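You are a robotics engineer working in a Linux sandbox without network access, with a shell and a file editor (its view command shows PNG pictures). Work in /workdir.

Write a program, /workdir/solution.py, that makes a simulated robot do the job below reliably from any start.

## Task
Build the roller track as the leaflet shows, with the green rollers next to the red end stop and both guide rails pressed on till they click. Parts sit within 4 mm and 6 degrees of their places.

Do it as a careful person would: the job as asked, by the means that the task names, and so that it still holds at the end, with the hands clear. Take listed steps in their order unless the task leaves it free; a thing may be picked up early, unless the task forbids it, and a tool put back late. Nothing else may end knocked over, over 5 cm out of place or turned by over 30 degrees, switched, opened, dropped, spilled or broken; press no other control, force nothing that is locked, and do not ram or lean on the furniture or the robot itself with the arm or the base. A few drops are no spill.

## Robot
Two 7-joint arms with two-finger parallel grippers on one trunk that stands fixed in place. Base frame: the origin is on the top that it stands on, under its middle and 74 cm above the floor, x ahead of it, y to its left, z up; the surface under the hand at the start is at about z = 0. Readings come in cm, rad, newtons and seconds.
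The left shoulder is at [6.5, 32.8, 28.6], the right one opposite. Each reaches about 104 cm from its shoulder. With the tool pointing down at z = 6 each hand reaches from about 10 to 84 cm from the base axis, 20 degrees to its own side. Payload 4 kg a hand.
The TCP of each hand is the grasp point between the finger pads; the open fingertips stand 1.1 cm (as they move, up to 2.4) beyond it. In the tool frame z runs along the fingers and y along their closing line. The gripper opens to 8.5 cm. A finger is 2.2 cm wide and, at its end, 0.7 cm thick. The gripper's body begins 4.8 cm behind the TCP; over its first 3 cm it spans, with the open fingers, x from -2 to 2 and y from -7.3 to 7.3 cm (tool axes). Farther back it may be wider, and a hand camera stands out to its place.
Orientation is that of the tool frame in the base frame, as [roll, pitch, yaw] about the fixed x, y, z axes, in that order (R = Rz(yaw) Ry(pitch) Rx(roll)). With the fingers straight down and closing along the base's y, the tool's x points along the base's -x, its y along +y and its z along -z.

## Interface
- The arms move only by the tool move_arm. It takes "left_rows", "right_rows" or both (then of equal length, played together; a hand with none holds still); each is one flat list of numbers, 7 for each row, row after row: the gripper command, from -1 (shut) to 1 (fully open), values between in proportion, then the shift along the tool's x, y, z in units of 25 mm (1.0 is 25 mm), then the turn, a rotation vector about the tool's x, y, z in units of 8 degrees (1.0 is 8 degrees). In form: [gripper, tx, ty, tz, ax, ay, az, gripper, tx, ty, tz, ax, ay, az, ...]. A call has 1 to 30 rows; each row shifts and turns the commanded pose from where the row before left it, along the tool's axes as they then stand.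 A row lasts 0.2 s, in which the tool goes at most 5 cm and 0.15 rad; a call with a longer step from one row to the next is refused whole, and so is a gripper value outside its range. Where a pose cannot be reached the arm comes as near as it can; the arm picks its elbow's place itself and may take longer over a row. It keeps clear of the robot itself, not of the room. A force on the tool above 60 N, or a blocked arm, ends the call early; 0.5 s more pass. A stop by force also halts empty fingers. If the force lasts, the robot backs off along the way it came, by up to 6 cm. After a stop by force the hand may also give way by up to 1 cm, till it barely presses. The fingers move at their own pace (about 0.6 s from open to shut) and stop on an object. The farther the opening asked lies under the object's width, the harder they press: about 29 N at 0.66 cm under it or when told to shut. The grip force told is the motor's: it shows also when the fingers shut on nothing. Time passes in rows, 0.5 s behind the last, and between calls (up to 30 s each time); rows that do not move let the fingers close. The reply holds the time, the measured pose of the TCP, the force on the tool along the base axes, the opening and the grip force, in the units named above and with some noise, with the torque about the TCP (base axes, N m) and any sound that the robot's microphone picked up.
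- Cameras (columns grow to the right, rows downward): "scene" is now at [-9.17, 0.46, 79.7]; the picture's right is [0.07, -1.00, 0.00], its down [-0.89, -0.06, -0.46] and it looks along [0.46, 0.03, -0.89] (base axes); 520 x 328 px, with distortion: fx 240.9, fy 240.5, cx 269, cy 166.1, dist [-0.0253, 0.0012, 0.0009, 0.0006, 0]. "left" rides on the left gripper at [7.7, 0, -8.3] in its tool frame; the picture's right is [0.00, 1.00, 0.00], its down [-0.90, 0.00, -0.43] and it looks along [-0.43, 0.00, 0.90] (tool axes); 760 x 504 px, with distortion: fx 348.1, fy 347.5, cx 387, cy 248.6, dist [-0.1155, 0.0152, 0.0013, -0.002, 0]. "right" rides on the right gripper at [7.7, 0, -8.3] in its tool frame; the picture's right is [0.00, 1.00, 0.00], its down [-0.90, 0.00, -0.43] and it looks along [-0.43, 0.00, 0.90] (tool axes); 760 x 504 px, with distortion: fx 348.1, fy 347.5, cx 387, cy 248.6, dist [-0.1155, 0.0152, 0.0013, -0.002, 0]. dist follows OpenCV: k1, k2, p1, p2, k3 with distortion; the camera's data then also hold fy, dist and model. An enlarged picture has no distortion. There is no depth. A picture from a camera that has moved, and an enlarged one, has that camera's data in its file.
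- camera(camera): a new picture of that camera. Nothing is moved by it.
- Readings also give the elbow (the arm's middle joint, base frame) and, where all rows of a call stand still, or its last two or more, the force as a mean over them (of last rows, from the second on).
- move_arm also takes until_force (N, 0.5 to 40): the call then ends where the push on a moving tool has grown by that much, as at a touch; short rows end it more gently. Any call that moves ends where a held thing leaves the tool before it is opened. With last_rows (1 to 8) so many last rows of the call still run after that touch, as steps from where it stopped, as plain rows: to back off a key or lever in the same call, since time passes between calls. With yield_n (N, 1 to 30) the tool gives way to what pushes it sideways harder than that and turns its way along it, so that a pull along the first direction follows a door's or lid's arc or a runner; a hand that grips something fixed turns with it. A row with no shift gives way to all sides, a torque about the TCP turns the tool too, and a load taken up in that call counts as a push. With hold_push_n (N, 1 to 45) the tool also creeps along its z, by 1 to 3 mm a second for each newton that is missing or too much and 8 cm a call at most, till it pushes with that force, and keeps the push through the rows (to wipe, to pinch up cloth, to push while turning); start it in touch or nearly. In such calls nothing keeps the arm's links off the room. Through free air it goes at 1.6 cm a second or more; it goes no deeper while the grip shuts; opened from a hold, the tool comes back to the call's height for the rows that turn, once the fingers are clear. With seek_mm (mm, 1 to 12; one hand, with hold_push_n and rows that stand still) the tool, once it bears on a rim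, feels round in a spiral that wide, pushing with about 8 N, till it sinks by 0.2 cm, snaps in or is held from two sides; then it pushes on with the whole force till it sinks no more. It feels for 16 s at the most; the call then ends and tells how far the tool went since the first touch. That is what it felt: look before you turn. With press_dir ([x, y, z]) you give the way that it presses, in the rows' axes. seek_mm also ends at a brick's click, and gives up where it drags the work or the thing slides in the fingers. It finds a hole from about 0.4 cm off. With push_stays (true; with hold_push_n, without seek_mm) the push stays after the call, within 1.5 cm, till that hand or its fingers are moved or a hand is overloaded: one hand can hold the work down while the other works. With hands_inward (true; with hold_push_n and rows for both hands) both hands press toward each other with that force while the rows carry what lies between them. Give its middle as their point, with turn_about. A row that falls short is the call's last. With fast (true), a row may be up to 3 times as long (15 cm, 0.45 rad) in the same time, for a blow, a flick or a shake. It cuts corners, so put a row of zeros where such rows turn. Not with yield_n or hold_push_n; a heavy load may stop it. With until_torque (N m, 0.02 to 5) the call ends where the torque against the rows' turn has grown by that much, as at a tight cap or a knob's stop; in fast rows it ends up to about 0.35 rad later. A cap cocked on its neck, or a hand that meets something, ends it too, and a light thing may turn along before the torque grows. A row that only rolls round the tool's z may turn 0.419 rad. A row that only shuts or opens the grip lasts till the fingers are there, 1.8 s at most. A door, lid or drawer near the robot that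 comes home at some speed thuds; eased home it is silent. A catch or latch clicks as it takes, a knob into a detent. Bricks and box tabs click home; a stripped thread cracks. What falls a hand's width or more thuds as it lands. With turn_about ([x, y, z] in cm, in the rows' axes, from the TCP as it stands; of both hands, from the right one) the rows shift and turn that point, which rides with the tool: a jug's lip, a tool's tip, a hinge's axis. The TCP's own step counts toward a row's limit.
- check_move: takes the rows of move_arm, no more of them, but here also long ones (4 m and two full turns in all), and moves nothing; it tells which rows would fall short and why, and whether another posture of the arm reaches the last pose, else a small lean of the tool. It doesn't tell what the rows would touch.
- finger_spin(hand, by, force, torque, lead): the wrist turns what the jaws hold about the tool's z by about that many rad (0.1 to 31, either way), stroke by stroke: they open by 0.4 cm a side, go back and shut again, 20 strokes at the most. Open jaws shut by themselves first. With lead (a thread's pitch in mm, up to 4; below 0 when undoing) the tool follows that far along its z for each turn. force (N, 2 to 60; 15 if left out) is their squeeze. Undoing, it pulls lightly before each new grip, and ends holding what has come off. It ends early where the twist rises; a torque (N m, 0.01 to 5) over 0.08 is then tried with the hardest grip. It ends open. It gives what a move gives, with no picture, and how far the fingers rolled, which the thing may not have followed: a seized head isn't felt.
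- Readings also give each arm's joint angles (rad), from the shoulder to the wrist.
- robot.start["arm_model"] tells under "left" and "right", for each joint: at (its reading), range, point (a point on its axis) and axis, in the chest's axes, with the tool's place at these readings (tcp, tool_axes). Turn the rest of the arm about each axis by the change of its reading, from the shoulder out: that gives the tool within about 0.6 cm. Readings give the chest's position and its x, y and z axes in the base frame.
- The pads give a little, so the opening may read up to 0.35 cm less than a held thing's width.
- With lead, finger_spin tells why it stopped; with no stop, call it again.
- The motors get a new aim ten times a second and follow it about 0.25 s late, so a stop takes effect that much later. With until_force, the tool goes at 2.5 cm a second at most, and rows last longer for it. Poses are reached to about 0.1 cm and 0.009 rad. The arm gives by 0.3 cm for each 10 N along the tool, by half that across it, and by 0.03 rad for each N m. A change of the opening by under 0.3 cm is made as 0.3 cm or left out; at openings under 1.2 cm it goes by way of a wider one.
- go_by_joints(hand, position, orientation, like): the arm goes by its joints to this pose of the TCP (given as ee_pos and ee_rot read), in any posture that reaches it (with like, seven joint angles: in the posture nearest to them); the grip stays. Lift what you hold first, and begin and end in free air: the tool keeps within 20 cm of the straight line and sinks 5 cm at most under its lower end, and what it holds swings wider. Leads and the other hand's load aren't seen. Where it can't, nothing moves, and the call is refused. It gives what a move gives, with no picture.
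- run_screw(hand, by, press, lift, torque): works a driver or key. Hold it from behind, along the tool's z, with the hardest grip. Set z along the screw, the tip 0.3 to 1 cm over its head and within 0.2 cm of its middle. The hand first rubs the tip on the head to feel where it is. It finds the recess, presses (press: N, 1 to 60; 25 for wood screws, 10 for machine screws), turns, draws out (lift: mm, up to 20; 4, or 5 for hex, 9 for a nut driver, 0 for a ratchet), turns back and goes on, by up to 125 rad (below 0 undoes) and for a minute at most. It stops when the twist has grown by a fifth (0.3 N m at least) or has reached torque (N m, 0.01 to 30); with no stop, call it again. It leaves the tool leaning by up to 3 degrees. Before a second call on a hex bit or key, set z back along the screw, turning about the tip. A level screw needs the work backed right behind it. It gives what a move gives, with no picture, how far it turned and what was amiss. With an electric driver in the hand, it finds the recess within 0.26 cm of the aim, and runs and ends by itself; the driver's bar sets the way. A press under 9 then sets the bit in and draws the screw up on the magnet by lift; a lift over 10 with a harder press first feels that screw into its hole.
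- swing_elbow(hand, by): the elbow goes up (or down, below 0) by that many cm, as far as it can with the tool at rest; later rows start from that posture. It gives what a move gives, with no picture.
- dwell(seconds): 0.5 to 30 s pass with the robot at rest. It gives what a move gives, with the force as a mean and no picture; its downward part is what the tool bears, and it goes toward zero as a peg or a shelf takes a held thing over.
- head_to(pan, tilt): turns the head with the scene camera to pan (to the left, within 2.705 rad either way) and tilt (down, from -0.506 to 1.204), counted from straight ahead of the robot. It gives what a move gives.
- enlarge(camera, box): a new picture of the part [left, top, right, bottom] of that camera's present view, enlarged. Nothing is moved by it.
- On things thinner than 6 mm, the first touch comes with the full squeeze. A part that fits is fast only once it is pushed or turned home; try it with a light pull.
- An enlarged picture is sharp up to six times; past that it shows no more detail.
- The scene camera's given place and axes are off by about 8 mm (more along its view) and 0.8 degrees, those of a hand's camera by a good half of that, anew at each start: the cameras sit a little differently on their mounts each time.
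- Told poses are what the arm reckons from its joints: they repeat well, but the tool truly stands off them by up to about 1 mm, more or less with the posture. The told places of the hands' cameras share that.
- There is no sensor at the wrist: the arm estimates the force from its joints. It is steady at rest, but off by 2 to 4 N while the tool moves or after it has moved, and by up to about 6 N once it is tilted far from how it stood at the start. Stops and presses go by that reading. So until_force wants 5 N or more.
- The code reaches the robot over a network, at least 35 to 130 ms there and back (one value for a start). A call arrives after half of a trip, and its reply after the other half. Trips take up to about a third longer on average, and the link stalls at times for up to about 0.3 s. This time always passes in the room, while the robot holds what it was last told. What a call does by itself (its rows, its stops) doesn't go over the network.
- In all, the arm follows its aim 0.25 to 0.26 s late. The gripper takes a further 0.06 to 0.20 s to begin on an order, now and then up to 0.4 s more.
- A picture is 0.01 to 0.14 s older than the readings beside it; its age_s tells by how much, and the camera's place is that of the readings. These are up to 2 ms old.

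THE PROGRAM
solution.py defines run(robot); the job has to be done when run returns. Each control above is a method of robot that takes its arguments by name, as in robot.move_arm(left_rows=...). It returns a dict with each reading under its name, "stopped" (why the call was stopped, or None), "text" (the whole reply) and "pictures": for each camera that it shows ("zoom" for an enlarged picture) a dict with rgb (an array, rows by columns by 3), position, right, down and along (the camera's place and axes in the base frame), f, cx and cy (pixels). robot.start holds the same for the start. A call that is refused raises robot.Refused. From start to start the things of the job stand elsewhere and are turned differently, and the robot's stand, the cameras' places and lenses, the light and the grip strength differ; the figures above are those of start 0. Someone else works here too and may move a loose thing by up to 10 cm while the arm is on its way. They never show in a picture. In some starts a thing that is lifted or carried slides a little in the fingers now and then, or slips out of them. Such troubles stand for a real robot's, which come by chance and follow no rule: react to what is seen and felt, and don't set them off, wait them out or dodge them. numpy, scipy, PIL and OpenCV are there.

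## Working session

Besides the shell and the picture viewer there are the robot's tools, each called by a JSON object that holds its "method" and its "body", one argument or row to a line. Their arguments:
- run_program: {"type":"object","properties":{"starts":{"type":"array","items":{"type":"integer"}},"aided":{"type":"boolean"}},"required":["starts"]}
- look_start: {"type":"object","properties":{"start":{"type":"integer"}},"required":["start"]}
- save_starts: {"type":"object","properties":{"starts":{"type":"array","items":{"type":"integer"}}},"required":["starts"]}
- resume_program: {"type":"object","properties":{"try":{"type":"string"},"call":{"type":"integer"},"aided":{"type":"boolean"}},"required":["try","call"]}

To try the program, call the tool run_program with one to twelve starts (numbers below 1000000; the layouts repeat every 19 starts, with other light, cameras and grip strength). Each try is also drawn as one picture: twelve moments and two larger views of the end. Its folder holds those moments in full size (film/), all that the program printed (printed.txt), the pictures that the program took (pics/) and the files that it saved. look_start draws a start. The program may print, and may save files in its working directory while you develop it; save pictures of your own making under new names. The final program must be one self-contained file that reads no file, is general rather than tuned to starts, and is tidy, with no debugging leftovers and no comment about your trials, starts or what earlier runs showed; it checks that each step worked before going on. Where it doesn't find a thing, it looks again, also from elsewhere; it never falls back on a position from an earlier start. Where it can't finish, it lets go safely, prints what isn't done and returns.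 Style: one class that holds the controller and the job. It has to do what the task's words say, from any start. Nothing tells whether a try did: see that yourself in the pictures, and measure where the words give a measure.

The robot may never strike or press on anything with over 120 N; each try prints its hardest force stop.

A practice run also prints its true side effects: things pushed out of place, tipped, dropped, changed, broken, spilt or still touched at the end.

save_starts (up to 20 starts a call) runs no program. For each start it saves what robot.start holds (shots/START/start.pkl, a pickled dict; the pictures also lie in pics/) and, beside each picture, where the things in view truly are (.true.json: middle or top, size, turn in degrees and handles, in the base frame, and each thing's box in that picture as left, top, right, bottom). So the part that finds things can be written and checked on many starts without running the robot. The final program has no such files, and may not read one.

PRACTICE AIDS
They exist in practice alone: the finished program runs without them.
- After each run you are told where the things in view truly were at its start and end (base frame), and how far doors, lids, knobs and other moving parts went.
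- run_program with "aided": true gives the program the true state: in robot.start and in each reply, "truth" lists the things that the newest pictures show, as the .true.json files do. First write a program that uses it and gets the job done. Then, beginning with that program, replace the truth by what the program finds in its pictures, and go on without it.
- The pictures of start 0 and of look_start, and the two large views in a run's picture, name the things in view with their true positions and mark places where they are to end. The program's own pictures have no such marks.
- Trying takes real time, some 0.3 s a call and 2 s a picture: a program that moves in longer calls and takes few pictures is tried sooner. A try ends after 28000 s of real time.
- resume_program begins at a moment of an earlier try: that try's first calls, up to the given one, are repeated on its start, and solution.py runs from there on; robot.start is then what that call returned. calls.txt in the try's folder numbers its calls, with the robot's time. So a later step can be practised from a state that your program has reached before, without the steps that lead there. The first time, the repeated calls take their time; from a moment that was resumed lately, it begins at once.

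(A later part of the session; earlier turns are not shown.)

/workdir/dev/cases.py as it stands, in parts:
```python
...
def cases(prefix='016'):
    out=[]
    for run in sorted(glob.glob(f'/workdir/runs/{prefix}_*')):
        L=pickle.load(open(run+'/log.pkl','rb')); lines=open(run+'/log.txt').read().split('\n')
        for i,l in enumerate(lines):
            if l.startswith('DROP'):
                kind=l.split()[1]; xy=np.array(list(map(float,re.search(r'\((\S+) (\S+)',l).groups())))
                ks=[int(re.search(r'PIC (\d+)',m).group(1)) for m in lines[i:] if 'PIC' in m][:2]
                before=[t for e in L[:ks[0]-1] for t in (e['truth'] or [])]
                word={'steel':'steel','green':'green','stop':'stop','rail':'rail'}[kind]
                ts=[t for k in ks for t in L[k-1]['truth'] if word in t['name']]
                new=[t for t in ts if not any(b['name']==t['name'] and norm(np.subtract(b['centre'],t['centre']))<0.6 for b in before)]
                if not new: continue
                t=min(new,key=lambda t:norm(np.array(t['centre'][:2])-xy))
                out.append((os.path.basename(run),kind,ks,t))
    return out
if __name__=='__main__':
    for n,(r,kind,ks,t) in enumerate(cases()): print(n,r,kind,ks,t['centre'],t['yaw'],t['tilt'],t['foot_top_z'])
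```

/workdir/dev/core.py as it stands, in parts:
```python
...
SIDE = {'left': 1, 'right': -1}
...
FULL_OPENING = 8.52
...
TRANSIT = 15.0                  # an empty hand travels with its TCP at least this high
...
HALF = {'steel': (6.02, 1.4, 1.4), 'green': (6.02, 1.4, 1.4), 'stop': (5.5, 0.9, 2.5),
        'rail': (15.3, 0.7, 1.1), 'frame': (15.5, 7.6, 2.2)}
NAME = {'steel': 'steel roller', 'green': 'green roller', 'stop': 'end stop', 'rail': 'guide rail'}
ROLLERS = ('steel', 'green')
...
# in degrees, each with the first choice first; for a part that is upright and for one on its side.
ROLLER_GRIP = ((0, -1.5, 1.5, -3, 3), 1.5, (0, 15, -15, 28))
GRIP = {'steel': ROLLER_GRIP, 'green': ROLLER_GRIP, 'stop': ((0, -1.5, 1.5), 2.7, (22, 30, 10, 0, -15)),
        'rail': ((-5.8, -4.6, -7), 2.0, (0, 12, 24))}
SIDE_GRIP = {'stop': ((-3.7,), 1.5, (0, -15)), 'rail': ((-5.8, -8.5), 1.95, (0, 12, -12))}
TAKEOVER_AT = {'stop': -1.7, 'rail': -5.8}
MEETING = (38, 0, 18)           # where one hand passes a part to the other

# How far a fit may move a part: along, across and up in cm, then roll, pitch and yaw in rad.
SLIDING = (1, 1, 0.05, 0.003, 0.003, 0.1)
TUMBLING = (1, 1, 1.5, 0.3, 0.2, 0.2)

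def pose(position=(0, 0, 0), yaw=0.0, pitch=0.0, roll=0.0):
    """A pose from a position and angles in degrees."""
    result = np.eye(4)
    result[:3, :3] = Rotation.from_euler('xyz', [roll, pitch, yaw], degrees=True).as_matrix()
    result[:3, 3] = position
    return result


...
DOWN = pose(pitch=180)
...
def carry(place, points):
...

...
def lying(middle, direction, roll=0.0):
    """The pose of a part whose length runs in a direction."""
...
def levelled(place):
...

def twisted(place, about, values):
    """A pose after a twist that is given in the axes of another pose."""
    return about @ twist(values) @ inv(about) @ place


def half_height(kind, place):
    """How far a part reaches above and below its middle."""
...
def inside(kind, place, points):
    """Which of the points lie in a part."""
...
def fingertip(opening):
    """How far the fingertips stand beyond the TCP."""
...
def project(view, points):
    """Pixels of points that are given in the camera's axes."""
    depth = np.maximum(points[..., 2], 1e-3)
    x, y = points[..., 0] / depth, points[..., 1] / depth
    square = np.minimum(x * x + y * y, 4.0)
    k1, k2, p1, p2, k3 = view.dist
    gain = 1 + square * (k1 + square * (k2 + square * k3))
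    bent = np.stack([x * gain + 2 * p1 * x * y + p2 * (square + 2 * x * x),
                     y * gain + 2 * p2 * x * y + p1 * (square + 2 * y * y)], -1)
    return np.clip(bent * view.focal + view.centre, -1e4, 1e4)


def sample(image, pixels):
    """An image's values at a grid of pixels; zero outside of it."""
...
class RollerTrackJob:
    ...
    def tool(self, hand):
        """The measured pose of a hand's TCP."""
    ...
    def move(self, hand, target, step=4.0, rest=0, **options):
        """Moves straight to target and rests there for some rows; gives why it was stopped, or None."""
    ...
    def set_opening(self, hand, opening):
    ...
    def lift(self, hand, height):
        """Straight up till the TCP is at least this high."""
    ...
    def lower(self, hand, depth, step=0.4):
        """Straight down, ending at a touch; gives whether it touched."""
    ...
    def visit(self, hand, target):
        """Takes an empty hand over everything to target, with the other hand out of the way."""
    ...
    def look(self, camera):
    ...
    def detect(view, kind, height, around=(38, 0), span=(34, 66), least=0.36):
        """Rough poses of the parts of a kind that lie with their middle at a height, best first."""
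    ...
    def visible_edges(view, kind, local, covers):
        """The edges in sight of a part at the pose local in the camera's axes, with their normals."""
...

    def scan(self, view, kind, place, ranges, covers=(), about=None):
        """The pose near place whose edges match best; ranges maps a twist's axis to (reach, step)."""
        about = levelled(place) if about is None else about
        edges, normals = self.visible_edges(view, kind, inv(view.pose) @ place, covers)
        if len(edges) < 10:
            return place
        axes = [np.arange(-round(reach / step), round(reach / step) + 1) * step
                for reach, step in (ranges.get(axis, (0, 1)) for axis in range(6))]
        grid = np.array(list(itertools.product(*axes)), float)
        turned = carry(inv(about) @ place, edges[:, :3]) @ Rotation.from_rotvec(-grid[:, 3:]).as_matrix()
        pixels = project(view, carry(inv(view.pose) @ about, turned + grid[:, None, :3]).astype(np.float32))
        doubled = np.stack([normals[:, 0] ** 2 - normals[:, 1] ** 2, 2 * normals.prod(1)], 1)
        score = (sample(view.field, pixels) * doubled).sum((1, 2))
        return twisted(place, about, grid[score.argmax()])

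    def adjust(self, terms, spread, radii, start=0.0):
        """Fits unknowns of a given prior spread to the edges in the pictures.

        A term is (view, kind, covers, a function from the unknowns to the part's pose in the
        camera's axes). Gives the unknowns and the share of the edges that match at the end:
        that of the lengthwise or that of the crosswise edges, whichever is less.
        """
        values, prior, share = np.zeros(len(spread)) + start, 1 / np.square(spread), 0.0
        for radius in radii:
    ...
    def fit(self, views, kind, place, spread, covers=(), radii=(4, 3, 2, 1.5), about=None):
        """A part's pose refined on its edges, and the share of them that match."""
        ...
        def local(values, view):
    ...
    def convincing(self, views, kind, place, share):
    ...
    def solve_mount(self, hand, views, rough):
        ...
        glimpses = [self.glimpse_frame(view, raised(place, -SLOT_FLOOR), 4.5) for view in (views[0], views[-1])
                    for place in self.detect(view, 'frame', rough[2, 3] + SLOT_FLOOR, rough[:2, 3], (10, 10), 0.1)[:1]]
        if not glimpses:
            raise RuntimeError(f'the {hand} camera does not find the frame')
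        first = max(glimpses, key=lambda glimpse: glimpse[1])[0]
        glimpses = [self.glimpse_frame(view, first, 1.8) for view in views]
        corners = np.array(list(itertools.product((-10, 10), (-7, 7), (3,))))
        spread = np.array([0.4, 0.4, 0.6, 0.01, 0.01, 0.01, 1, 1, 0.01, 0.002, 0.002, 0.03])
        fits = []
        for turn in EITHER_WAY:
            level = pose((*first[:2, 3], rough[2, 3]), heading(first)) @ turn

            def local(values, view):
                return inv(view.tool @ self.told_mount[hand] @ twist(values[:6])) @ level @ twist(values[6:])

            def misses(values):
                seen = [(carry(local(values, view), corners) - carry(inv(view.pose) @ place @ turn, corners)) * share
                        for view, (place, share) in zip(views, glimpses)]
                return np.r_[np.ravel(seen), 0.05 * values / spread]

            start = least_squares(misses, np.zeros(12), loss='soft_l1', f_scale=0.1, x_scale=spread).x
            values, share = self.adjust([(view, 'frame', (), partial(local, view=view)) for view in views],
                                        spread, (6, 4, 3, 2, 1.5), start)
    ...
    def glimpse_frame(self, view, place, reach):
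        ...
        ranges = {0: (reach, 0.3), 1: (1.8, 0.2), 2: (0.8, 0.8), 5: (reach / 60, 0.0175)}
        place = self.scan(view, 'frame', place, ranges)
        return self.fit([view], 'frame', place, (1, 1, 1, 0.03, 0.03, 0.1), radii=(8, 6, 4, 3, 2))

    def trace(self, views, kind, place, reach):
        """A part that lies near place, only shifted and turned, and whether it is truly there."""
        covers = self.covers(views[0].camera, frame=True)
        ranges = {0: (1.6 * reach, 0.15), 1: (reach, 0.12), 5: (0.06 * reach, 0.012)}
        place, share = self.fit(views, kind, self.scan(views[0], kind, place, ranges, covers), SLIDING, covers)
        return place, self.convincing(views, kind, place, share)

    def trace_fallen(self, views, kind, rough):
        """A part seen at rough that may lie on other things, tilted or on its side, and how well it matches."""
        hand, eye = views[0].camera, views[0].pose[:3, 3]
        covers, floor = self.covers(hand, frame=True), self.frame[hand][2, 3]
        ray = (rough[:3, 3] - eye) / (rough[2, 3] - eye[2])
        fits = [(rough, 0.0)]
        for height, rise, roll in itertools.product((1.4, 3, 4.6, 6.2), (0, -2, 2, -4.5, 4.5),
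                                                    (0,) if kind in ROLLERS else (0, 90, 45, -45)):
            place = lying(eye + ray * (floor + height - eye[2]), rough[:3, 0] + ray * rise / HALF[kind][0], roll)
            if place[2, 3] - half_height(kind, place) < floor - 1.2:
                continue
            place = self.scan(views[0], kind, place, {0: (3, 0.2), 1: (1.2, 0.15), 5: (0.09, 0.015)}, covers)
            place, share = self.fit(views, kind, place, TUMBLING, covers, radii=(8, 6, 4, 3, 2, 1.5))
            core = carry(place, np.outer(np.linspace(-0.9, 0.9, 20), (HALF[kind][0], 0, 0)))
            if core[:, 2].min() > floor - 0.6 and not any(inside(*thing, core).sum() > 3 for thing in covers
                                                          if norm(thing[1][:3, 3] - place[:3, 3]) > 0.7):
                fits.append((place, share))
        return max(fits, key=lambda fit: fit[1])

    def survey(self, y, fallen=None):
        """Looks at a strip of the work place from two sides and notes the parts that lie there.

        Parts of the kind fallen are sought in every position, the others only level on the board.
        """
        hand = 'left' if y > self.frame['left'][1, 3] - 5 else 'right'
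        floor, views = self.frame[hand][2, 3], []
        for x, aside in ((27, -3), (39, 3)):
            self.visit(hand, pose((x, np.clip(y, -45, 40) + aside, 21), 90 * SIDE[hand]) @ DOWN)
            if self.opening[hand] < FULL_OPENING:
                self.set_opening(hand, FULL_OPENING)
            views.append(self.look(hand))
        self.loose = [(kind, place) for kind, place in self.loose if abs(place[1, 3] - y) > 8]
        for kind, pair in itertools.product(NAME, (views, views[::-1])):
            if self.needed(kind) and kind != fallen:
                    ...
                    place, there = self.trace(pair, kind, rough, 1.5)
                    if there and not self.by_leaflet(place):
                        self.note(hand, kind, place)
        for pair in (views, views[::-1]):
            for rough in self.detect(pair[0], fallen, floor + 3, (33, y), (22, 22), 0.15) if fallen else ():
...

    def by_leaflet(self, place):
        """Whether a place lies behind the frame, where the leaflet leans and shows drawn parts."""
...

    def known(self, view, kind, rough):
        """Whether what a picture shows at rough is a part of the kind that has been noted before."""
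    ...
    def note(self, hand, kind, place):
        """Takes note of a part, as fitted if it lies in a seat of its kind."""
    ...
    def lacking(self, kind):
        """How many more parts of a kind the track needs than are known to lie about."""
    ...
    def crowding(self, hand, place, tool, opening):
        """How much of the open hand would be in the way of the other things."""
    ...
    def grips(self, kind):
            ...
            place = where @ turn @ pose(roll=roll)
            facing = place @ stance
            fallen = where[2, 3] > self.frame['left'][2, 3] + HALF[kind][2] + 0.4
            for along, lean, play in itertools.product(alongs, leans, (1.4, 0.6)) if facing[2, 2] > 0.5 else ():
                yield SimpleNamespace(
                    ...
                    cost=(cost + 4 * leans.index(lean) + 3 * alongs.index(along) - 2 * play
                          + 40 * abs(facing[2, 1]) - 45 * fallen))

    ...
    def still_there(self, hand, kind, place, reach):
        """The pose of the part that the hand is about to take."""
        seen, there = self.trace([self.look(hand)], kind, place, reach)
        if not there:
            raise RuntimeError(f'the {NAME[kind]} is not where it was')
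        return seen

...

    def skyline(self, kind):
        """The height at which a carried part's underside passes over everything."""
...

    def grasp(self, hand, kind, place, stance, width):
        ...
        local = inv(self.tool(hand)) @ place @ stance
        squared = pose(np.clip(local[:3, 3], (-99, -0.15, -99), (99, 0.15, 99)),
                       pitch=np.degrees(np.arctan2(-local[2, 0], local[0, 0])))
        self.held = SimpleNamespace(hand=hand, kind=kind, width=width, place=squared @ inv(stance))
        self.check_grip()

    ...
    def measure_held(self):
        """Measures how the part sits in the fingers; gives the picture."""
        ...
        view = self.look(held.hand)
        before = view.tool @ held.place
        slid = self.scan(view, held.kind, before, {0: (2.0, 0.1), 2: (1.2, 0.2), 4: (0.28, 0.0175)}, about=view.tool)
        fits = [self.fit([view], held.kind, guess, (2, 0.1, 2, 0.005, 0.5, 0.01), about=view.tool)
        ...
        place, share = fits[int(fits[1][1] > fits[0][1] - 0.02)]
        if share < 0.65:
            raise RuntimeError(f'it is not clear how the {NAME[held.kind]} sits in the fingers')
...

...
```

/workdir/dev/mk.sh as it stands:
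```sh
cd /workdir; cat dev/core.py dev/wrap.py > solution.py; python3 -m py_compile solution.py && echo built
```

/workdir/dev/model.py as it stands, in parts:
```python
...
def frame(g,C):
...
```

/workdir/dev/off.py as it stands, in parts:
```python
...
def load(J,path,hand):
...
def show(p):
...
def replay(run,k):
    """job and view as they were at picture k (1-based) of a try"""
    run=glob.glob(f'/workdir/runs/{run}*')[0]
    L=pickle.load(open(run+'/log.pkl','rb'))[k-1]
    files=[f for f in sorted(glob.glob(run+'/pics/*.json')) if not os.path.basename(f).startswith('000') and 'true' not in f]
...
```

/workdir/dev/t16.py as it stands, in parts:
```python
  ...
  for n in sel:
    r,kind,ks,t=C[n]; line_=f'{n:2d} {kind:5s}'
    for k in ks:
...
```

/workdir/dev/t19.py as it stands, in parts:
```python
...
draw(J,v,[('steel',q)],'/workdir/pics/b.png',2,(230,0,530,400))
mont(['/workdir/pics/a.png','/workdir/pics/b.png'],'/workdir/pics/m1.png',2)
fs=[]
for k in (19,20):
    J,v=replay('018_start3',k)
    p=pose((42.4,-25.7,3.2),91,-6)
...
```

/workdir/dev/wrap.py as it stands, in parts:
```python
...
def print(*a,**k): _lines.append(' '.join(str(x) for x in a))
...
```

```bash
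cd /workdir; python3 - <<'EOF'
p='dev/core.py'; s=open(p).read()
def rep(a,b,n=1):
    global s
    assert s.count(a)==n,(s.count(a),a)
    s=s.replace(a,b)
def between(a,b,new):
    global s
    i=s.index(a); j=s.index(b,i)
    s=s[:i]+new+s[j:]
between("    def scan(self","    def adjust(self",'''    def scan(self, views, kind, place, ranges, covers=(), about=None):
        """The pose near place whose edges match best; ranges maps a twist's axis to (reach, step)."""
        about = levelled(place) if about is None else about
        axes = [np.arange(-round(reach / step), round(reach / step) + 1) * step
                for reach, step in (ranges.get(axis, (0, 1)) for axis in range(6))]
        grid = np.array(list(itertools.product(*axes)), float)
        turns = Rotation.from_rotvec(-grid[:, 3:]).as_matrix()
        score = -1e-3 * norm(grid, axis=1)
        for view in views:
            edges, normals = self.visible_edges(view, kind, inv(view.pose) @ place, covers)
            if len(edges) >= 10:
                points = carry(inv(about) @ place, edges[:, :3]) @ turns + grid[:, None, :3]
                pixels = project(view, carry(inv(view.pose) @ about, points).astype(np.float32))
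                doubled = np.stack([normals[:, 0] ** 2 - normals[:, 1] ** 2, 2 * normals.prod(1)], 1)
                score += (sample(view.field, pixels) * doubled).sum((1, 2))
        return twisted(place, about, grid[score.argmax()])

''')
s=s.replace("self.scan(view, ","self.scan([view], ").replace("self.scan(views[0], ","self.scan(views[:1], ")
rep("""    return np.clip(bent * view.focal + view.centre, -1e4, 1e4)""","""    return np.clip(bent * view.focal + view.centre, -1e4, 1e4)""")
open(p,'w').write(s)
EOF
cd dev; sed -i "s/if l.startswith('DROP')/if l.strip().startswith('DROP')/" cases.py; export OMP_NUM_THREADS=1; cat > t20.py <<'EOF'
from cases import *
import sys
def facing_eye(place,eye):
    y=np.cross(eye-place[:3,3],place[:3,0]); y/=norm(y)
    r=place.copy(); r[:3,1]=y; r[:3,2]=np.cross(r[:3,0],y); return r
def tf(J,views,kind,rough,mode):
    hand, eye = views[0].camera, views[0].pose[:3, 3]
    covers, floor = J.covers(hand, frame=True), J.frame[hand][2, 3]
    ray = (rough[:3, 3] - eye) / (rough[2, 3] - eye[2])
    fits = [(rough, 0.0)]
    spread=(1,1,1.5,0.003 if kind in ROLLERS else 0.3,0.2,0.2)
    for height, rise, roll in itertools.product((1.4, 3, 4.6, 6.2), (0, -2, 2, -4.5, 4.5),(0,) if kind in ROLLERS else (0, 90, 45, -45)):
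        place = lying(eye + ray * (floor + height - eye[2]), rough[:3, 0] + ray * rise / HALF[kind][0], roll)
        if place[2, 3] - half_height(kind, place) < floor - 1.2: continue
        place = J.scan(views[:1], kind, place, {0: (3, 0.2), 1: (1.2, 0.15), 5: (0.09, 0.015)}, covers)
        if mode>=1:
            L=HALF[kind][0]
            place = J.scan(views, kind, place, {0: (1.0, 0.2), 2: (1.2, 0.2), 4: (1.2/L, 0.2/L)}, covers, facing_eye(place,eye))
        if mode>=2:
            place = J.scan(views, kind, place, {0:(0.2,0.1),1: (0.3, 0.1), 2: (0.4, 0.2), 4: (0.4/L, 0.2/L),5:(0.3/L,0.1/L)}, covers, facing_eye(place,eye))
        place, share = J.fit(views, kind, place, spread, covers, radii=(8, 6, 4, 3, 2, 1.5) if mode==0 else (4,3,2,1.5) if kind in ROLLERS else (6,4,3,2,1.5))
        core = carry(place, np.outer(np.linspace(-0.9, 0.9, 20), (HALF[kind][0], 0, 0)))
        if core[:, 2].min() > floor - 0.6 and not any(inside(*thing, core).sum() > 3 for thing in covers if norm(thing[1][:3, 3] - place[:3, 3]) > 0.7):
            fits.append((place, share))
    return max(fits, key=lambda fit: fit[1])
if __name__=='__main__':
  C=cases('019'); part=int(sys.argv[1]); modes=eval(sys.argv[2]); kinds=sys.argv[3].split(',')
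  for n in [i for i in range(len(C)) if C[i][1] in kinds][part::2]:
    r,kind,ks,t=C[n]; line_=f'{n:2d} {kind:5s}'
    J,v1=replay(r,ks[0]); J,v2=replay(r,ks[1]); floor=J.frame[v1.camera][2,3]; tc=np.array(t['centre'])
    for mode in modes:
      line_+=' |'; t0=time.time()
      for pair in ([v1,v2],[v2,v1]):
        v=pair[0]; eye=v.pose[:3,3]; q=eye+(tc-eye)*(floor+3-eye[2])/(tc[2]-eye[2])
        cand=[c for c in J.detect(v,kind,floor+3,(33,v.tool[1,3]),(22,22),0.15) if (np.abs(carry(inv(c),q)[:2])<(5,2.2)).all()][:1]
        if not cand: line_+='    none      '; continue
        p,s=tf(J,pair,kind,cand[0],mode); e=Rotation.from_matrix(p[:3,:3]).as_euler('xyz',degrees=True)
        line_+=f' {s:.2f} e{norm(p[:3,3]-tc):.1f} {e[1]:3.0f}'+('' if kind in ROLLERS else f' r{e[0]:3.0f}')
    print(line_,'%.0fs'%(time.time()-t0),flush=True)
EOF
(python3 t20.py 0 "(0,1,2)" steel,green > o1.txt &  python3 t20.py 1 "(0,1,2)" steel,green > o2.txt; wait); sort -n o1.txt o2.txt
```

```text
 0 steel | 0.85 e0.1  37 0.85 e0.1  37 | 0.88 e0.1  37 0.87 e0.1  37 | 0.88 e0.1  37 0.85 e0.1  37 8s
 1 steel | 0.74 e0.1  -0 0.74 e0.1  -0 | 0.74 e0.1  -0 0.78 e0.2  -1 | 0.78 e0.1  -0 0.74 e0.1  -1 7s
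 2 steel | 0.74 e0.1 -12 0.31 e1.9  22 | 0.76 e0.1 -12 0.34 e2.3  14 | 0.75 e0.1 -12 0.38 e1.1 -16 9s
 3 steel | 0.87 e0.1  30 0.87 e0.1  30 | 0.84 e0.1  30 0.87 e0.1  30 | 0.87 e0.1  30 0.87 e0.1  30 8s
 4 green | 0.71 e0.2   1 0.77 e0.2   0 | 0.77 e0.2   0 0.79 e0.2   0 | 0.81 e0.2   0 0.77 e0.2   0 8s
 6 steel | 0.81 e0.1  -0 0.83 e0.1  -0 | 0.81 e0.1  -0 0.81 e0.1  -0 | 0.81 e0.1  -0 0.81 e0.1  -0 8s
 7 steel | 0.56 e0.2  -0 0.55 e0.2  -0 | 0.56 e0.1  -0 0.56 e0.2  -0 | 0.56 e0.2  -0 0.56 e0.2  -0 7s
 8 steel | 0.89 e0.1  13 0.89 e0.1  13 | 0.89 e0.1  13 0.89 e0.1  13 | 0.89 e0.1  13 0.89 e0.1  13 7s
 9 steel | 0.77 e0.1  24 0.53 e0.6  22 | 0.76 e0.1  24 0.76 e0.1  24 | 0.76 e0.1  24 0.76 e0.1  24 7s
10 green | 0.87 e0.1  -0 0.88 e0.1  -0 | 0.87 e0.1  -0 0.88 e0.1  -0 | 0.89 e0.1  -0 0.89 e0.1  -0 6s
11 green | 0.67 e0.1 -44 0.79 e0.1 -43 | 0.82 e0.1 -43 0.77 e0.1 -43 | 0.85 e0.1 -43 0.75 e0.1 -43 5s
15 steel | 0.87 e0.1  35 0.87 e0.1  35 | 0.87 e0.1  35 0.86 e0.1  35 | 0.87 e0.1  35 0.86 e0.1  35 6s
16 steel | 0.75 e0.1  -2 0.75 e0.1  -2 | 0.78 e0.4  -8 0.88 e0.1  -2 | 0.87 e0.1  -3 0.73 e0.1  -2 6s
17 steel | 0.79 e0.0   0 0.78 e0.0   0 | 0.79 e0.0   0 0.78 e0.0   0 | 0.78 e0.0   0 0.78 e0.0   0 6s
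18 steel | 0.68 e0.0  -0 0.66 e0.0  -0 | 0.67 e0.0  -0 0.65 e0.0  -0 | 0.66 e0.0  -0 0.67 e0.0  -0 6s
19 green | 0.92 e0.1 -11 0.92 e0.1 -11 | 0.93 e0.1 -11 0.92 e0.1 -11 | 0.93 e0.1 -11 0.93 e0.1 -11 6s
23 steel | 0.91 e0.1 -12 0.89 e0.1 -12 | 0.91 e0.1 -12 0.91 e0.1 -12 | 0.91 e0.1 -12 0.91 e0.1 -12 7s
24 steel | 0.78 e0.1  14 0.52 e3.4 -27 | 0.79 e0.1  14 0.74 e0.1  13 | 0.79 e0.1  14 0.77 e0.1  13 7s
25 steel | 0.77 e0.2   1 0.75 e0.2   1 | 0.77 e0.2   1 0.70 e0.2   1 | 0.68 e0.2   1 0.72 e0.2   1 6s
26 steel | 0.75 e0.2  28 0.71 e0.2  28 | 0.75 e0.2  28 0.75 e0.2  28 | 0.76 e0.2  28 0.75 e0.2  28 7s
30 steel | 0.76 e0.2  34 0.76 e0.2  34 | 0.73 e0.2  34 0.72 e0.2  34 | 0.76 e0.2  34 0.78 e0.2  34 6s
31 steel | 0.98 e0.2  26 0.64 e1.4  17 | 0.98 e0.2  26 0.61 e1.3  18 | 0.98 e0.2  26 0.65 e0.7  22 6s
32 steel | 0.64 e0.5  10 0.54 e0.1  15 | 0.72 e0.1  14 0.56 e0.1  15 | 0.54 e0.1  15 0.56 e0.1  15 7s
33 steel | 0.67 e0.3  -2 0.52 e4.8  17 | 0.69 e0.3  -2 0.54 e4.8  18 | 0.69 e0.3  -2 0.58 e4.8  21 7s
34 green | 0.65 e0.2   6 0.66 e0.2   6 | 0.66 e0.2   8 0.68 e0.2   9 | 0.64 e0.2   7 0.69 e0.2   5 8s
```

```bash
cd /workdir/dev; export OMP_NUM_THREADS=1; (python3 t20.py 0 "(0,1)" stop,rail > o1.txt &  python3 t20.py 1 "(0,1)" stop,rail > o2.txt; wait); sort -n o1.txt o2.txt; cat > t21.py <<'EOF'
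from t20 import *
for ks in ((19,20),(23,24)):
  J,v1=replay('018_start3',ks[0]); J,v2=replay('018_start3',ks[1]); floor=1.2; tc=np.array((42.4,-25.7,3.2))
  for mode in (0,1,2):
    for pair in ([v1,v2],[v2,v1]):
        v=pair[0]
        for c in J.detect(v,'steel',floor+3,(33,v.tool[1,3]),(22,22),0.15):
            if norm(c[:3,3]-tc)<6:
                p,s=tf(J,pair,'steel',c,mode); print(ks,mode,show(c)[0].round(1),show(c)[1][2],'->',show(p)[0].round(2),show(p)[1].round(),round(s,2))
EOF
python3 t21.py
```

```text
Still running in the background as job /tmp/bash_jobs.1000/f6d0332e5341 (pid 4407).
```

```bash
cat /tmp/bash_jobs.1000/f6d0332e5341/stdout /tmp/bash_jobs.1000/f6d0332e5341/stderr; cd /workdir/dev; python3 -c "
from cases import *
for n,(r,kind,ks,t) in enumerate(cases('019')):
    if kind in ('stop','rail'): print(n,t['centre'],t['yaw'],t['tilt'],end='; ')"
```

```text
 5 stop  | 0.68 e0.5  19 r 55 0.68 e0.6  18 r 56 | 0.70 e0.1  24 r 56 0.71 e0.5  18 r 56 35s
12 stop  | 0.54 e8.5  23 r 52 0.97 e0.1 -35 r  5 | 0.42 e8.0  24 r 54 0.98 e0.1 -35 r  5 34s
13 rail  | 0.81 e0.1 -10 r -0 0.83 e0.1  10 r  0 | 0.84 e0.1 -10 r -0 0.79 e0.1  10 r  0 60s
14 rail  | 0.69 e0.3  16 r -0 0.53 e0.3  16 r -0 | 0.69 e0.3  16 r -0 0.71 e0.3  16 r -0 63s
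20 stop  | 0.99 e0.2 -32 r -0 0.99 e0.2 -32 r -0 | 0.99 e0.2 -32 r -0 0.99 e0.2 -32 r -0 38s
21 rail  | 0.92 e0.1   9 r -0 0.91 e0.1   9 r -0 | 0.93 e0.1   9 r -0 0.92 e0.1   9 r -0 63s
22 rail  | 0.80 e0.1  10 r -1 0.80 e0.1  10 r -1 | 0.75 e0.1  10 r -1 0.78 e0.1  10 r -1 61s
27 stop  | 0.83 e0.3  -1 r  0 0.84 e0.2  -1 r  0 | 0.83 e0.2  -1 r  0 0.83 e0.3  -0 r  0 38s
28 rail  | 0.71 e0.2   0 r 11 0.73 e0.2   0 r 11 | 0.77 e0.2   0 r 11 0.73 e0.2   0 r 11 67s
29 rail  | 0.77 e0.1  10 r -4 0.77 e0.1  10 r -4 | 0.79 e0.1  10 r -4 0.78 e0.2  10 r -4 63s
35 stop  | 0.93 e0.2 -41 r -0 0.94 e0.2 -41 r -0 | 0.63 e0.2 -42 r -0 0.95 e0.2 -41 r -0 29s
36 rail  | 0.82 e0.8   7 r116 0.71 e0.3   7 r  0 | 0.77 e0.2   7 r  0 0.73 e0.3   7 r  0 53s
37 rail  | 0.79 e2.1   7 r  0 0.81 e0.2   7 r  2 | 0.80 e2.1   7 r  0 0.81 e0.2   7 r  2 53s
(19, 20) 0 [ 41.9 -25.7   4.2] 85.0 -> [ 42.12 -25.82   3.66] [-0. -0. 87.] 0.64
(19, 20) 0 [ 42.2 -25.4   4.2] 85.0 -> [ 42.45 -25.69   3.15] [-0. -6. 91.] 0.83
(19, 20) 1 [ 41.9 -25.7   4.2] 85.0 -> [ 42.45 -25.68   3.15] [-0. -6. 91.] 0.84
(19, 20) 1 [ 42.2 -25.4   4.2] 85.0 -> [ 42.45 -25.67   3.16] [ 0. -6. 91.] 0.84
(19, 20) 2 [ 41.9 -25.7   4.2] 85.0 -> [ 42.46 -25.68   3.15] [ 1. -6. 91.] 0.85
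(19, 20) 2 [ 42.2 -25.4   4.2] 85.0 -> [ 42.45 -25.68   3.15] [ 0. -6. 91.] 0.84
(23, 24) 0 [ 41.9 -25.7   4.2] 85.0 -> [ 42.6  -25.76   2.83] [-0. -1. 87.] 0.68
(23, 24) 0 [ 48.2 -26.3   4.2] 90.0 -> [ 43.77 -24.14   7.31] [  0. -17. 104.] 0.32
(23, 24) 0 [ 42.2 -25.4   4.2] 85.0 -> [ 42.41 -25.68   3.14] [-0. -6. 91.] 0.84
(23, 24) 1 [ 41.9 -25.7   4.2] 85.0 -> [ 42.41 -25.68   3.14] [-0. -6. 91.] 0.86
(23, 24) 1 [ 48.2 -26.3   4.2] 90.0 -> [ 49.   -25.55   1.93] [-0. -2. 95.] 0.37
(23, 24) 1 [ 42.2 -25.4   4.2] 85.0 -> [ 42.41 -25.68   3.14] [ 0. -6. 91.] 0.88
(23, 24) 2 [ 41.9 -25.7   4.2] 85.0 -> [ 42.41 -25.68   3.14] [-0. -6. 91.] 0.86
(23, 24) 2 [ 48.2 -26.3   4.2] 90.0 -> [ 43.2  -23.86   7.03] [  5. -20. 103.] 0.4
(23, 24) 2 [ 42.2 -25.4   4.2] 85.0 -> [ 42.41 -25.68   3.14] [-0. -6. 91.] 0.84
5 [38.2, 27.1, 5.4] -1.0 60; 12 [43.0, 18.1, 6.5] -4.0 36; 13 [32.7, 13.0, 7.9] -2.0 10; 14 [32.6, 5.0, 6.7] -2.0 17; 20 [43.7, 17.4, 6.2] 2.0 32; 21 [33.4, -0.6, 4.7] 0.0 9; 22 [33.2, -4.5, 4.8] 1.0 9; 27 [27.2, 31.7, 3.7] -51.0 0; 28 [32.7, 3.0, 2.3] -4.0 180; 29 [35.7, -8.8, 4.8] -1.0 11; 35 [42.4, 18.6, 6.7] 2.0 41; 36 [33.0, -4.5, 4.1] 0.0 7; 37 [32.9, -6.6, 4.1] -1.0 7; 
```

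```bash
cd /workdir/dev; export OMP_NUM_THREADS=1; python3 - <<'EOF'
from cases import *
C=cases('019'); r,kind,ks,t=C[28]; print(t)
ims=[]
for k in ks:
    J,v=replay(r,k); c=project(v,carry(inv(v.pose),np.array(t['centre']))).astype(int)
    im=np.clip(v.image,0,255).astype(np.uint8)[max(c[1]-60,0):c[1]+110,100:660]
    ims.append(cv2.resize(im,None,fx=2.2,fy=2.2,interpolation=cv2.INTER_CUBIC))
cv2.imwrite('/workdir/pics/m1.png',np.vstack(ims)[...,::-1])
EOF
```

```text
{'name': 'guide rail', 'centre': [32.7, 3.0, 2.3], 'size': [30.6, 1.4, 2.2], 'yaw': -4.0, 'tilt': 180, 'foot_top_z': [1.2, 3.4]}
```

View /workdir/pics/m1.png

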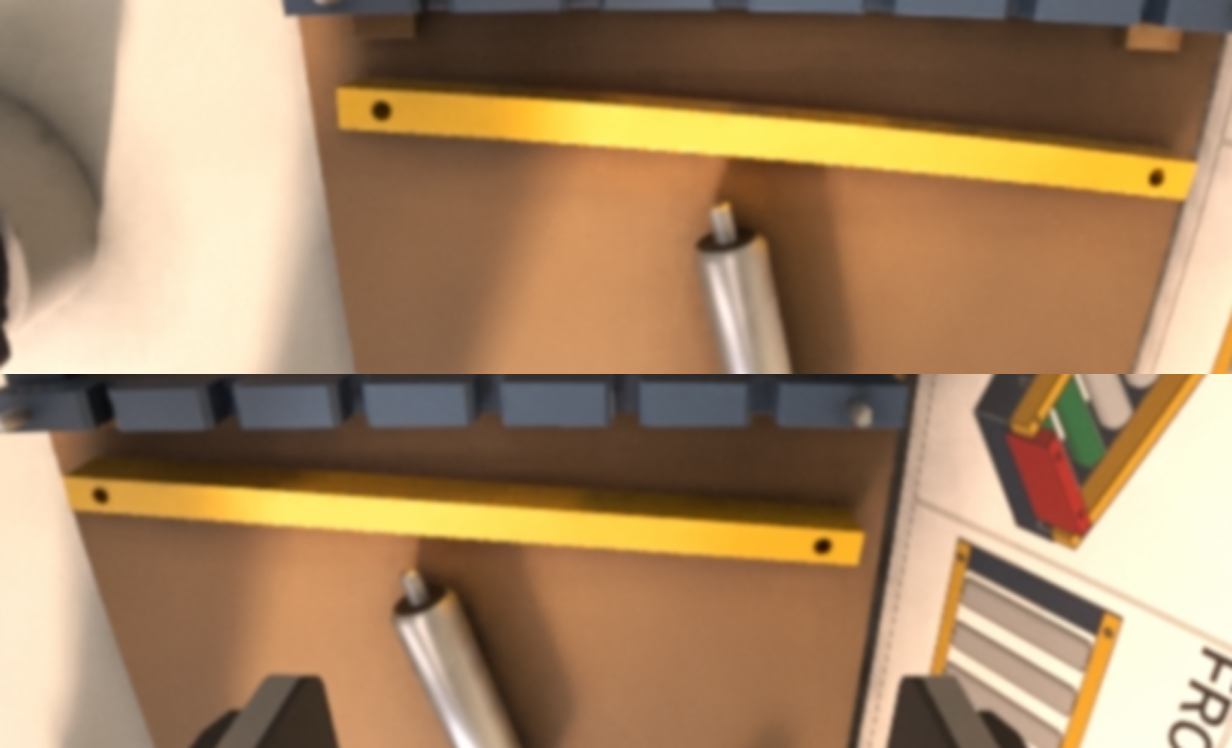

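```bash
cd /workdir; python3 - <<'EOF'
p='dev/core.py'; s=open(p).read()
def rep(a,b,n=1):
    global s
    assert s.count(a)==n,(s.count(a),a)
    s=s.replace(a,b)
def between(a,b,new):
    global s
    i=s.index(a); j=s.index(b,i)
    s=s[:i]+new+s[j:]
rep("ROLLER_GRIP = ((0, -1.5, 1.5, -3, 3), 1.5,","ROLLER_GRIP = ((0, -1.5, -3, -4.6), 1.5,")
rep("'stop': ((0, -1.5, 1.5), 2.7,","'stop': ((0, -1.5, -3), 2.7,")
rep("'rail': ((-5.8, -4.6, -7), 2.0,","'rail': ((-5.8, -4.6, -7, -9), 2.0,")
between("# How far a fit may move","def pose(","\n")
rep("MEETING = (38, 0, 18)           # where one hand passes a part to the other\n\n\n","MEETING = (38, 0, 18)           # where one hand passes a part to the other\n\n\n")
rep('''def twisted(place''','''def facing(place, eye):
    """A pose with the same origin and x axis, and its z axis as near as can be toward an eye."""
    along = place[:3, 0]
    across = np.cross(eye - place[:3, 3], along)
    across /= norm(across)
    result = place.copy()
    result[:3, :3] = np.array([along, across, np.cross(along, across)]).T
    return result


def twisted(place''')
between("    def trace(self","    def by_leaflet(self",'''    def trace(self, views, kind, place, reach):
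        """A part that lies near place, only shifted and turned, and the share of its edges that match."""
        covers = self.covers(views[0].camera, frame=True)
        ranges = {0: (1.6 * reach, 0.15), 1: (reach, 0.12), 5: (0.06 * reach, 0.012)}
        return self.fit(views, kind, self.scan(views, kind, place, ranges, covers), (1, 1, 0.05, 0.003, 0.003, 0.1),
                        covers)

    def trace_fallen(self, views, kind, rough):
        """Poses, with their shares, of a part seen at rough that may lie on things, tilted or on its side."""
        hand, eye, length = views[0].camera, views[0].pose[:3, 3], HALF[kind][0]
        covers, floor = self.covers(hand, frame=True), self.frame[hand][2, 3]
        ray = (rough[:3, 3] - eye) / (rough[2, 3] - eye[2])
        for roll, height, rise in itertools.product((0,) if kind in ROLLERS else (0, 90, 45, -45),
                                                    (1.4, 3, 4.6, 6.2), (0, -2, 2, -4.5, 4.5)):
            place = lying(eye + ray * (floor + height - eye[2]), rough[:3, 0] + ray * rise / length, roll)
            if place[2, 3] - half_height(kind, place) < floor - 1.2:
                continue
            place = self.scan(views[:1], kind, place, {0: (3, 0.2), 1: (1.2, 0.15), 5: (0.09, 0.015)}, covers)
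            place = self.scan(views, kind, place, {0: (1, 0.2), 2: (1.2, 0.2), 4: (1.2 / length, 0.2 / length)},
                              covers, facing(place, eye))
            askew = roll % 90 != 0
            place, share = self.fit(views, kind, place, (1, 1, 1.5, 0.3 if askew else 0.003, 0.2, 0.2), covers,
                                    (5, 4, 3, 2, 1.5), lying(place[:3, 3], place[:3, 0]))
            core = carry(place, np.outer(np.linspace(-0.9, 0.9, 20), (length, 0, 0)))
            if core[:, 2].min() > floor - 0.6 and not any(inside(other, where, core).sum() > 3 for other, where in covers):
                yield place, share - 0.07 * askew

    def survey(self, y, fallen=None):
        """Looks at a strip of the work place from two sides and notes the parts that lie there.

        Parts of the kind fallen are also sought in other positions than level on the board.
        """
        hand = 'left' if y > self.frame['left'][1, 3] - 5 else 'right'
        floor, views = self.frame[hand][2, 3], []
        for x, aside in ((27, -3), (39, 3)):
            self.visit(hand, pose((x, np.clip(y, -45, 40) + aside, 21), 90 * SIDE[hand]) @ DOWN)
            if self.opening[hand] < FULL_OPENING:
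                self.set_opening(hand, FULL_OPENING)
            views.append(self.look(hand))
        self.loose = [(kind, place) for kind, place in self.loose if abs(place[1, 3] - y) > 8]
        for kind in filter(self.needed, NAME):
            fits = [self.trace(views, kind, rough, 1.5) for view in views
                    for rough in self.detect(view, kind, floor + HALF[kind][2], (33, y), (22, 22))
                    if not self.by_leaflet(rough)]
            self.adopt(views, kind, [fit for fit in fits if kind != fallen or fit[1] > 0.8])
            if kind == fallen:
                sightings = [(pair, rough) for pair in (views, views[::-1])
                             for rough in self.detect(pair[0], kind, floor + 3, (33, y), (22, 22), 0.15)]
                for pair, rough in sightings:
                    if self.lacking(kind) > 0 and not (self.by_leaflet(rough) or self.known(pair[0], kind, rough)):
                        fits += self.trace_fallen(pair, kind, rough)
                        self.adopt(views, kind, [fit for fit in fits if fit[1] > 0.8])
                self.adopt(views, kind, fits)

    def adopt(self, views, kind, fits):
        """Notes the parts that fits show, the best first; a fit that runs through a better one is left out."""
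        hand = views[0].camera
        for place, share in sorted(fits, key=lambda fit: -fit[1]):
            core = carry(place, np.outer(np.linspace(-0.9, 0.9, 20), (HALF[kind][0], 0, 0)))
            clash = any(inside(other, where, core).sum() > 3 for other, where in self.loose + self.covers(hand))
            if self.lacking(kind) > 0 and not clash and self.convincing(views, kind, place, share):
                self.note(hand, kind, place)

''')
rep('''        seen, there = self.trace([self.look(hand)], kind, place, reach)
        if not there:
''','''        views = [self.look(hand)]
        seen, share = self.trace(views, kind, place, reach)
        if not self.convincing(views, kind, seen, share + 0.1):
''')
rep("""            self.note(hand, kind, place)
            raise RuntimeError(f'the fingers do not get round""","""            self.nudge(hand, kind, place, way.opening)
            raise RuntimeError(f'the fingers do not get round""")
rep('''    def skyline(self''','''    def nudge(self, hand, kind, place, opening):
        """Drags a part with the shut fingertips toward the side that has more room."""
        level = levelled(place)
        side = min((-1, 1), key=lambda side: self.crowding(hand, place, level @ pose((0, 2 * side, 1.5)) @ DOWN, opening))
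        top = np.abs(place[2, 1:3]) @ HALF[kind][1:] if kind not in ROLLERS else HALF[kind][1]
        self.lift(hand, TRANSIT - 2)
        self.set_opening(hand, 0.0)
        self.visit(hand, level @ pose((0, -0.3 * side, top + fingertip(0) + 2)) @ DOWN)
        if self.lower(hand, 3):
            self.move(hand, level @ pose((0, 3 * side, -0.2)) @ inv(level) @ self.aim[hand], step=1.0)

    def skyline(self''')
rep("""        squared = pose(np.clip(local[:3, 3], (-99, -0.15, -99), (99, 0.15, 99)),
                       pitch=np.degrees(np.arctan2(-local[2, 0], local[0, 0])))
""","""        squared = pose(local[:3, 3] * [1, 0, 1], pitch=np.degrees(np.arctan2(-local[2, 0], local[0, 0])))
""")
between("        slid = self.scan([view], held.kind","        if share < 0.65",'''        fits = []
        for ranges in ({}, {0: (2.0, 0.1), 2: (1.2, 0.2), 4: (0.28, 0.0175)}):
            place = self.scan([view], held.kind, view.tool @ held.place, ranges, about=view.tool)
            place = self.scan([view], held.kind, place, {0: (0.2, 0.1), 1: (0.2, 0.05), 2: (0.3, 0.1), 4: (0.03, 0.01)},
                              about=view.tool)
            fits.append(self.fit([view], held.kind, place, (2, 0.1, 2, 0.005, 0.5, 0.01), about=view.tool))
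        place, share = fits[int(fits[1][1] > fits[0][1] + 0.02)]
''')
rep("        before = view.tool @ held.place\n","")
rep("""            facing = place @ stance
""","""            upward = place @ stance
""")
rep("if facing[2, 2] > 0.5 else ()","if upward[2, 2] > 0.5 else ()")
rep("abs(facing[2, 1])","abs(upward[2, 1])")
open(p,'w').write(s)
EOF
cd dev; export OMP_NUM_THREADS=1; cat > t22.py <<'EOF'
# in-hand regression on logged pictures against the truth
from off import *
import sys,re
rows=[]
for run in sys.argv[1:]:
    d=glob.glob(f'/workdir/runs/{run}*')[0]; L=pickle.load(open(d+'/log.pkl','rb'))
    for k,e in enumerate(L,1):
        if not e['held'] or not e.get('truth'): continue
        J,v=replay(run,k); J.look=lambda h:v; J.check_grip=lambda:None
        h=J.held; h.place=h.place.copy()
        if k>1 and not L[k-2]['held']: h.place[1,3]=0
        sh=[]; f=J.fit
        def ff(*a,**kw):
            r=f(*a,**kw); sh.append(r[1]); return r
        J.fit=ff
        try: J.measure_held()
        except RuntimeError: print('FAIL',run,k,h.kind,np.round(sh,2)); continue
        p=v.tool@h.place
        t=min((t for t in e['truth'] if 'centre' in t),key=lambda t:norm(p[:3,3]-t['centre']))
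        rows.append((h.kind,run,k,max(sh),*(p[:3,3]-t['centre'])))
for kind in NAME:
    r=[x for x in rows if x[0]==kind]
    if not r: continue
    a=np.array([x[3:] for x in r]); print(kind,len(r),'share min',a[:,0].min().round(2),'rms',np.sqrt((a[:,1:]**2).mean(0)).round(2),'max',np.abs(a[:,1:]).max(0).round(2),[x[1:3] for x in r if norm(x[4:])>0.33][:5])
EOF
(python3 t22.py 018_start4 018_start3 019_start1 019_start3 019_start5 > o1.txt & python3 t22.py 016_start1 016_start6 019_start6 019_start10 > o2.txt; wait); cat o1.txt o2.txt
```

```text
steel 43 share min 0.78 rms [0.05 0.03 0.05] max [0.11 0.08 0.11] []
green 2 share min 0.94 rms [0.01 0.02 0.07] max [0.01 0.03 0.08] []
stop 3 share min 0.98 rms [0.04 0.05 0.05] max [0.06 0.08 0.06] []
rail 4 share min 0.86 rms [0.04 0.04 0.09] max [0.06 0.06 0.16] []
steel 32 share min 0.74 rms [0.05 0.06 0.06] max [0.13 0.16 0.13] []
green 9 share min 0.88 rms [0.05 0.07 0.06] max [0.12 0.14 0.13] []
stop 2 share min 0.95 rms [0.09 0.03 0.04] max [0.12 0.04 0.06] []
rail 4 share min 0.97 rms [0.02 0.1  0.05] max [0.03 0.11 0.08] []
```

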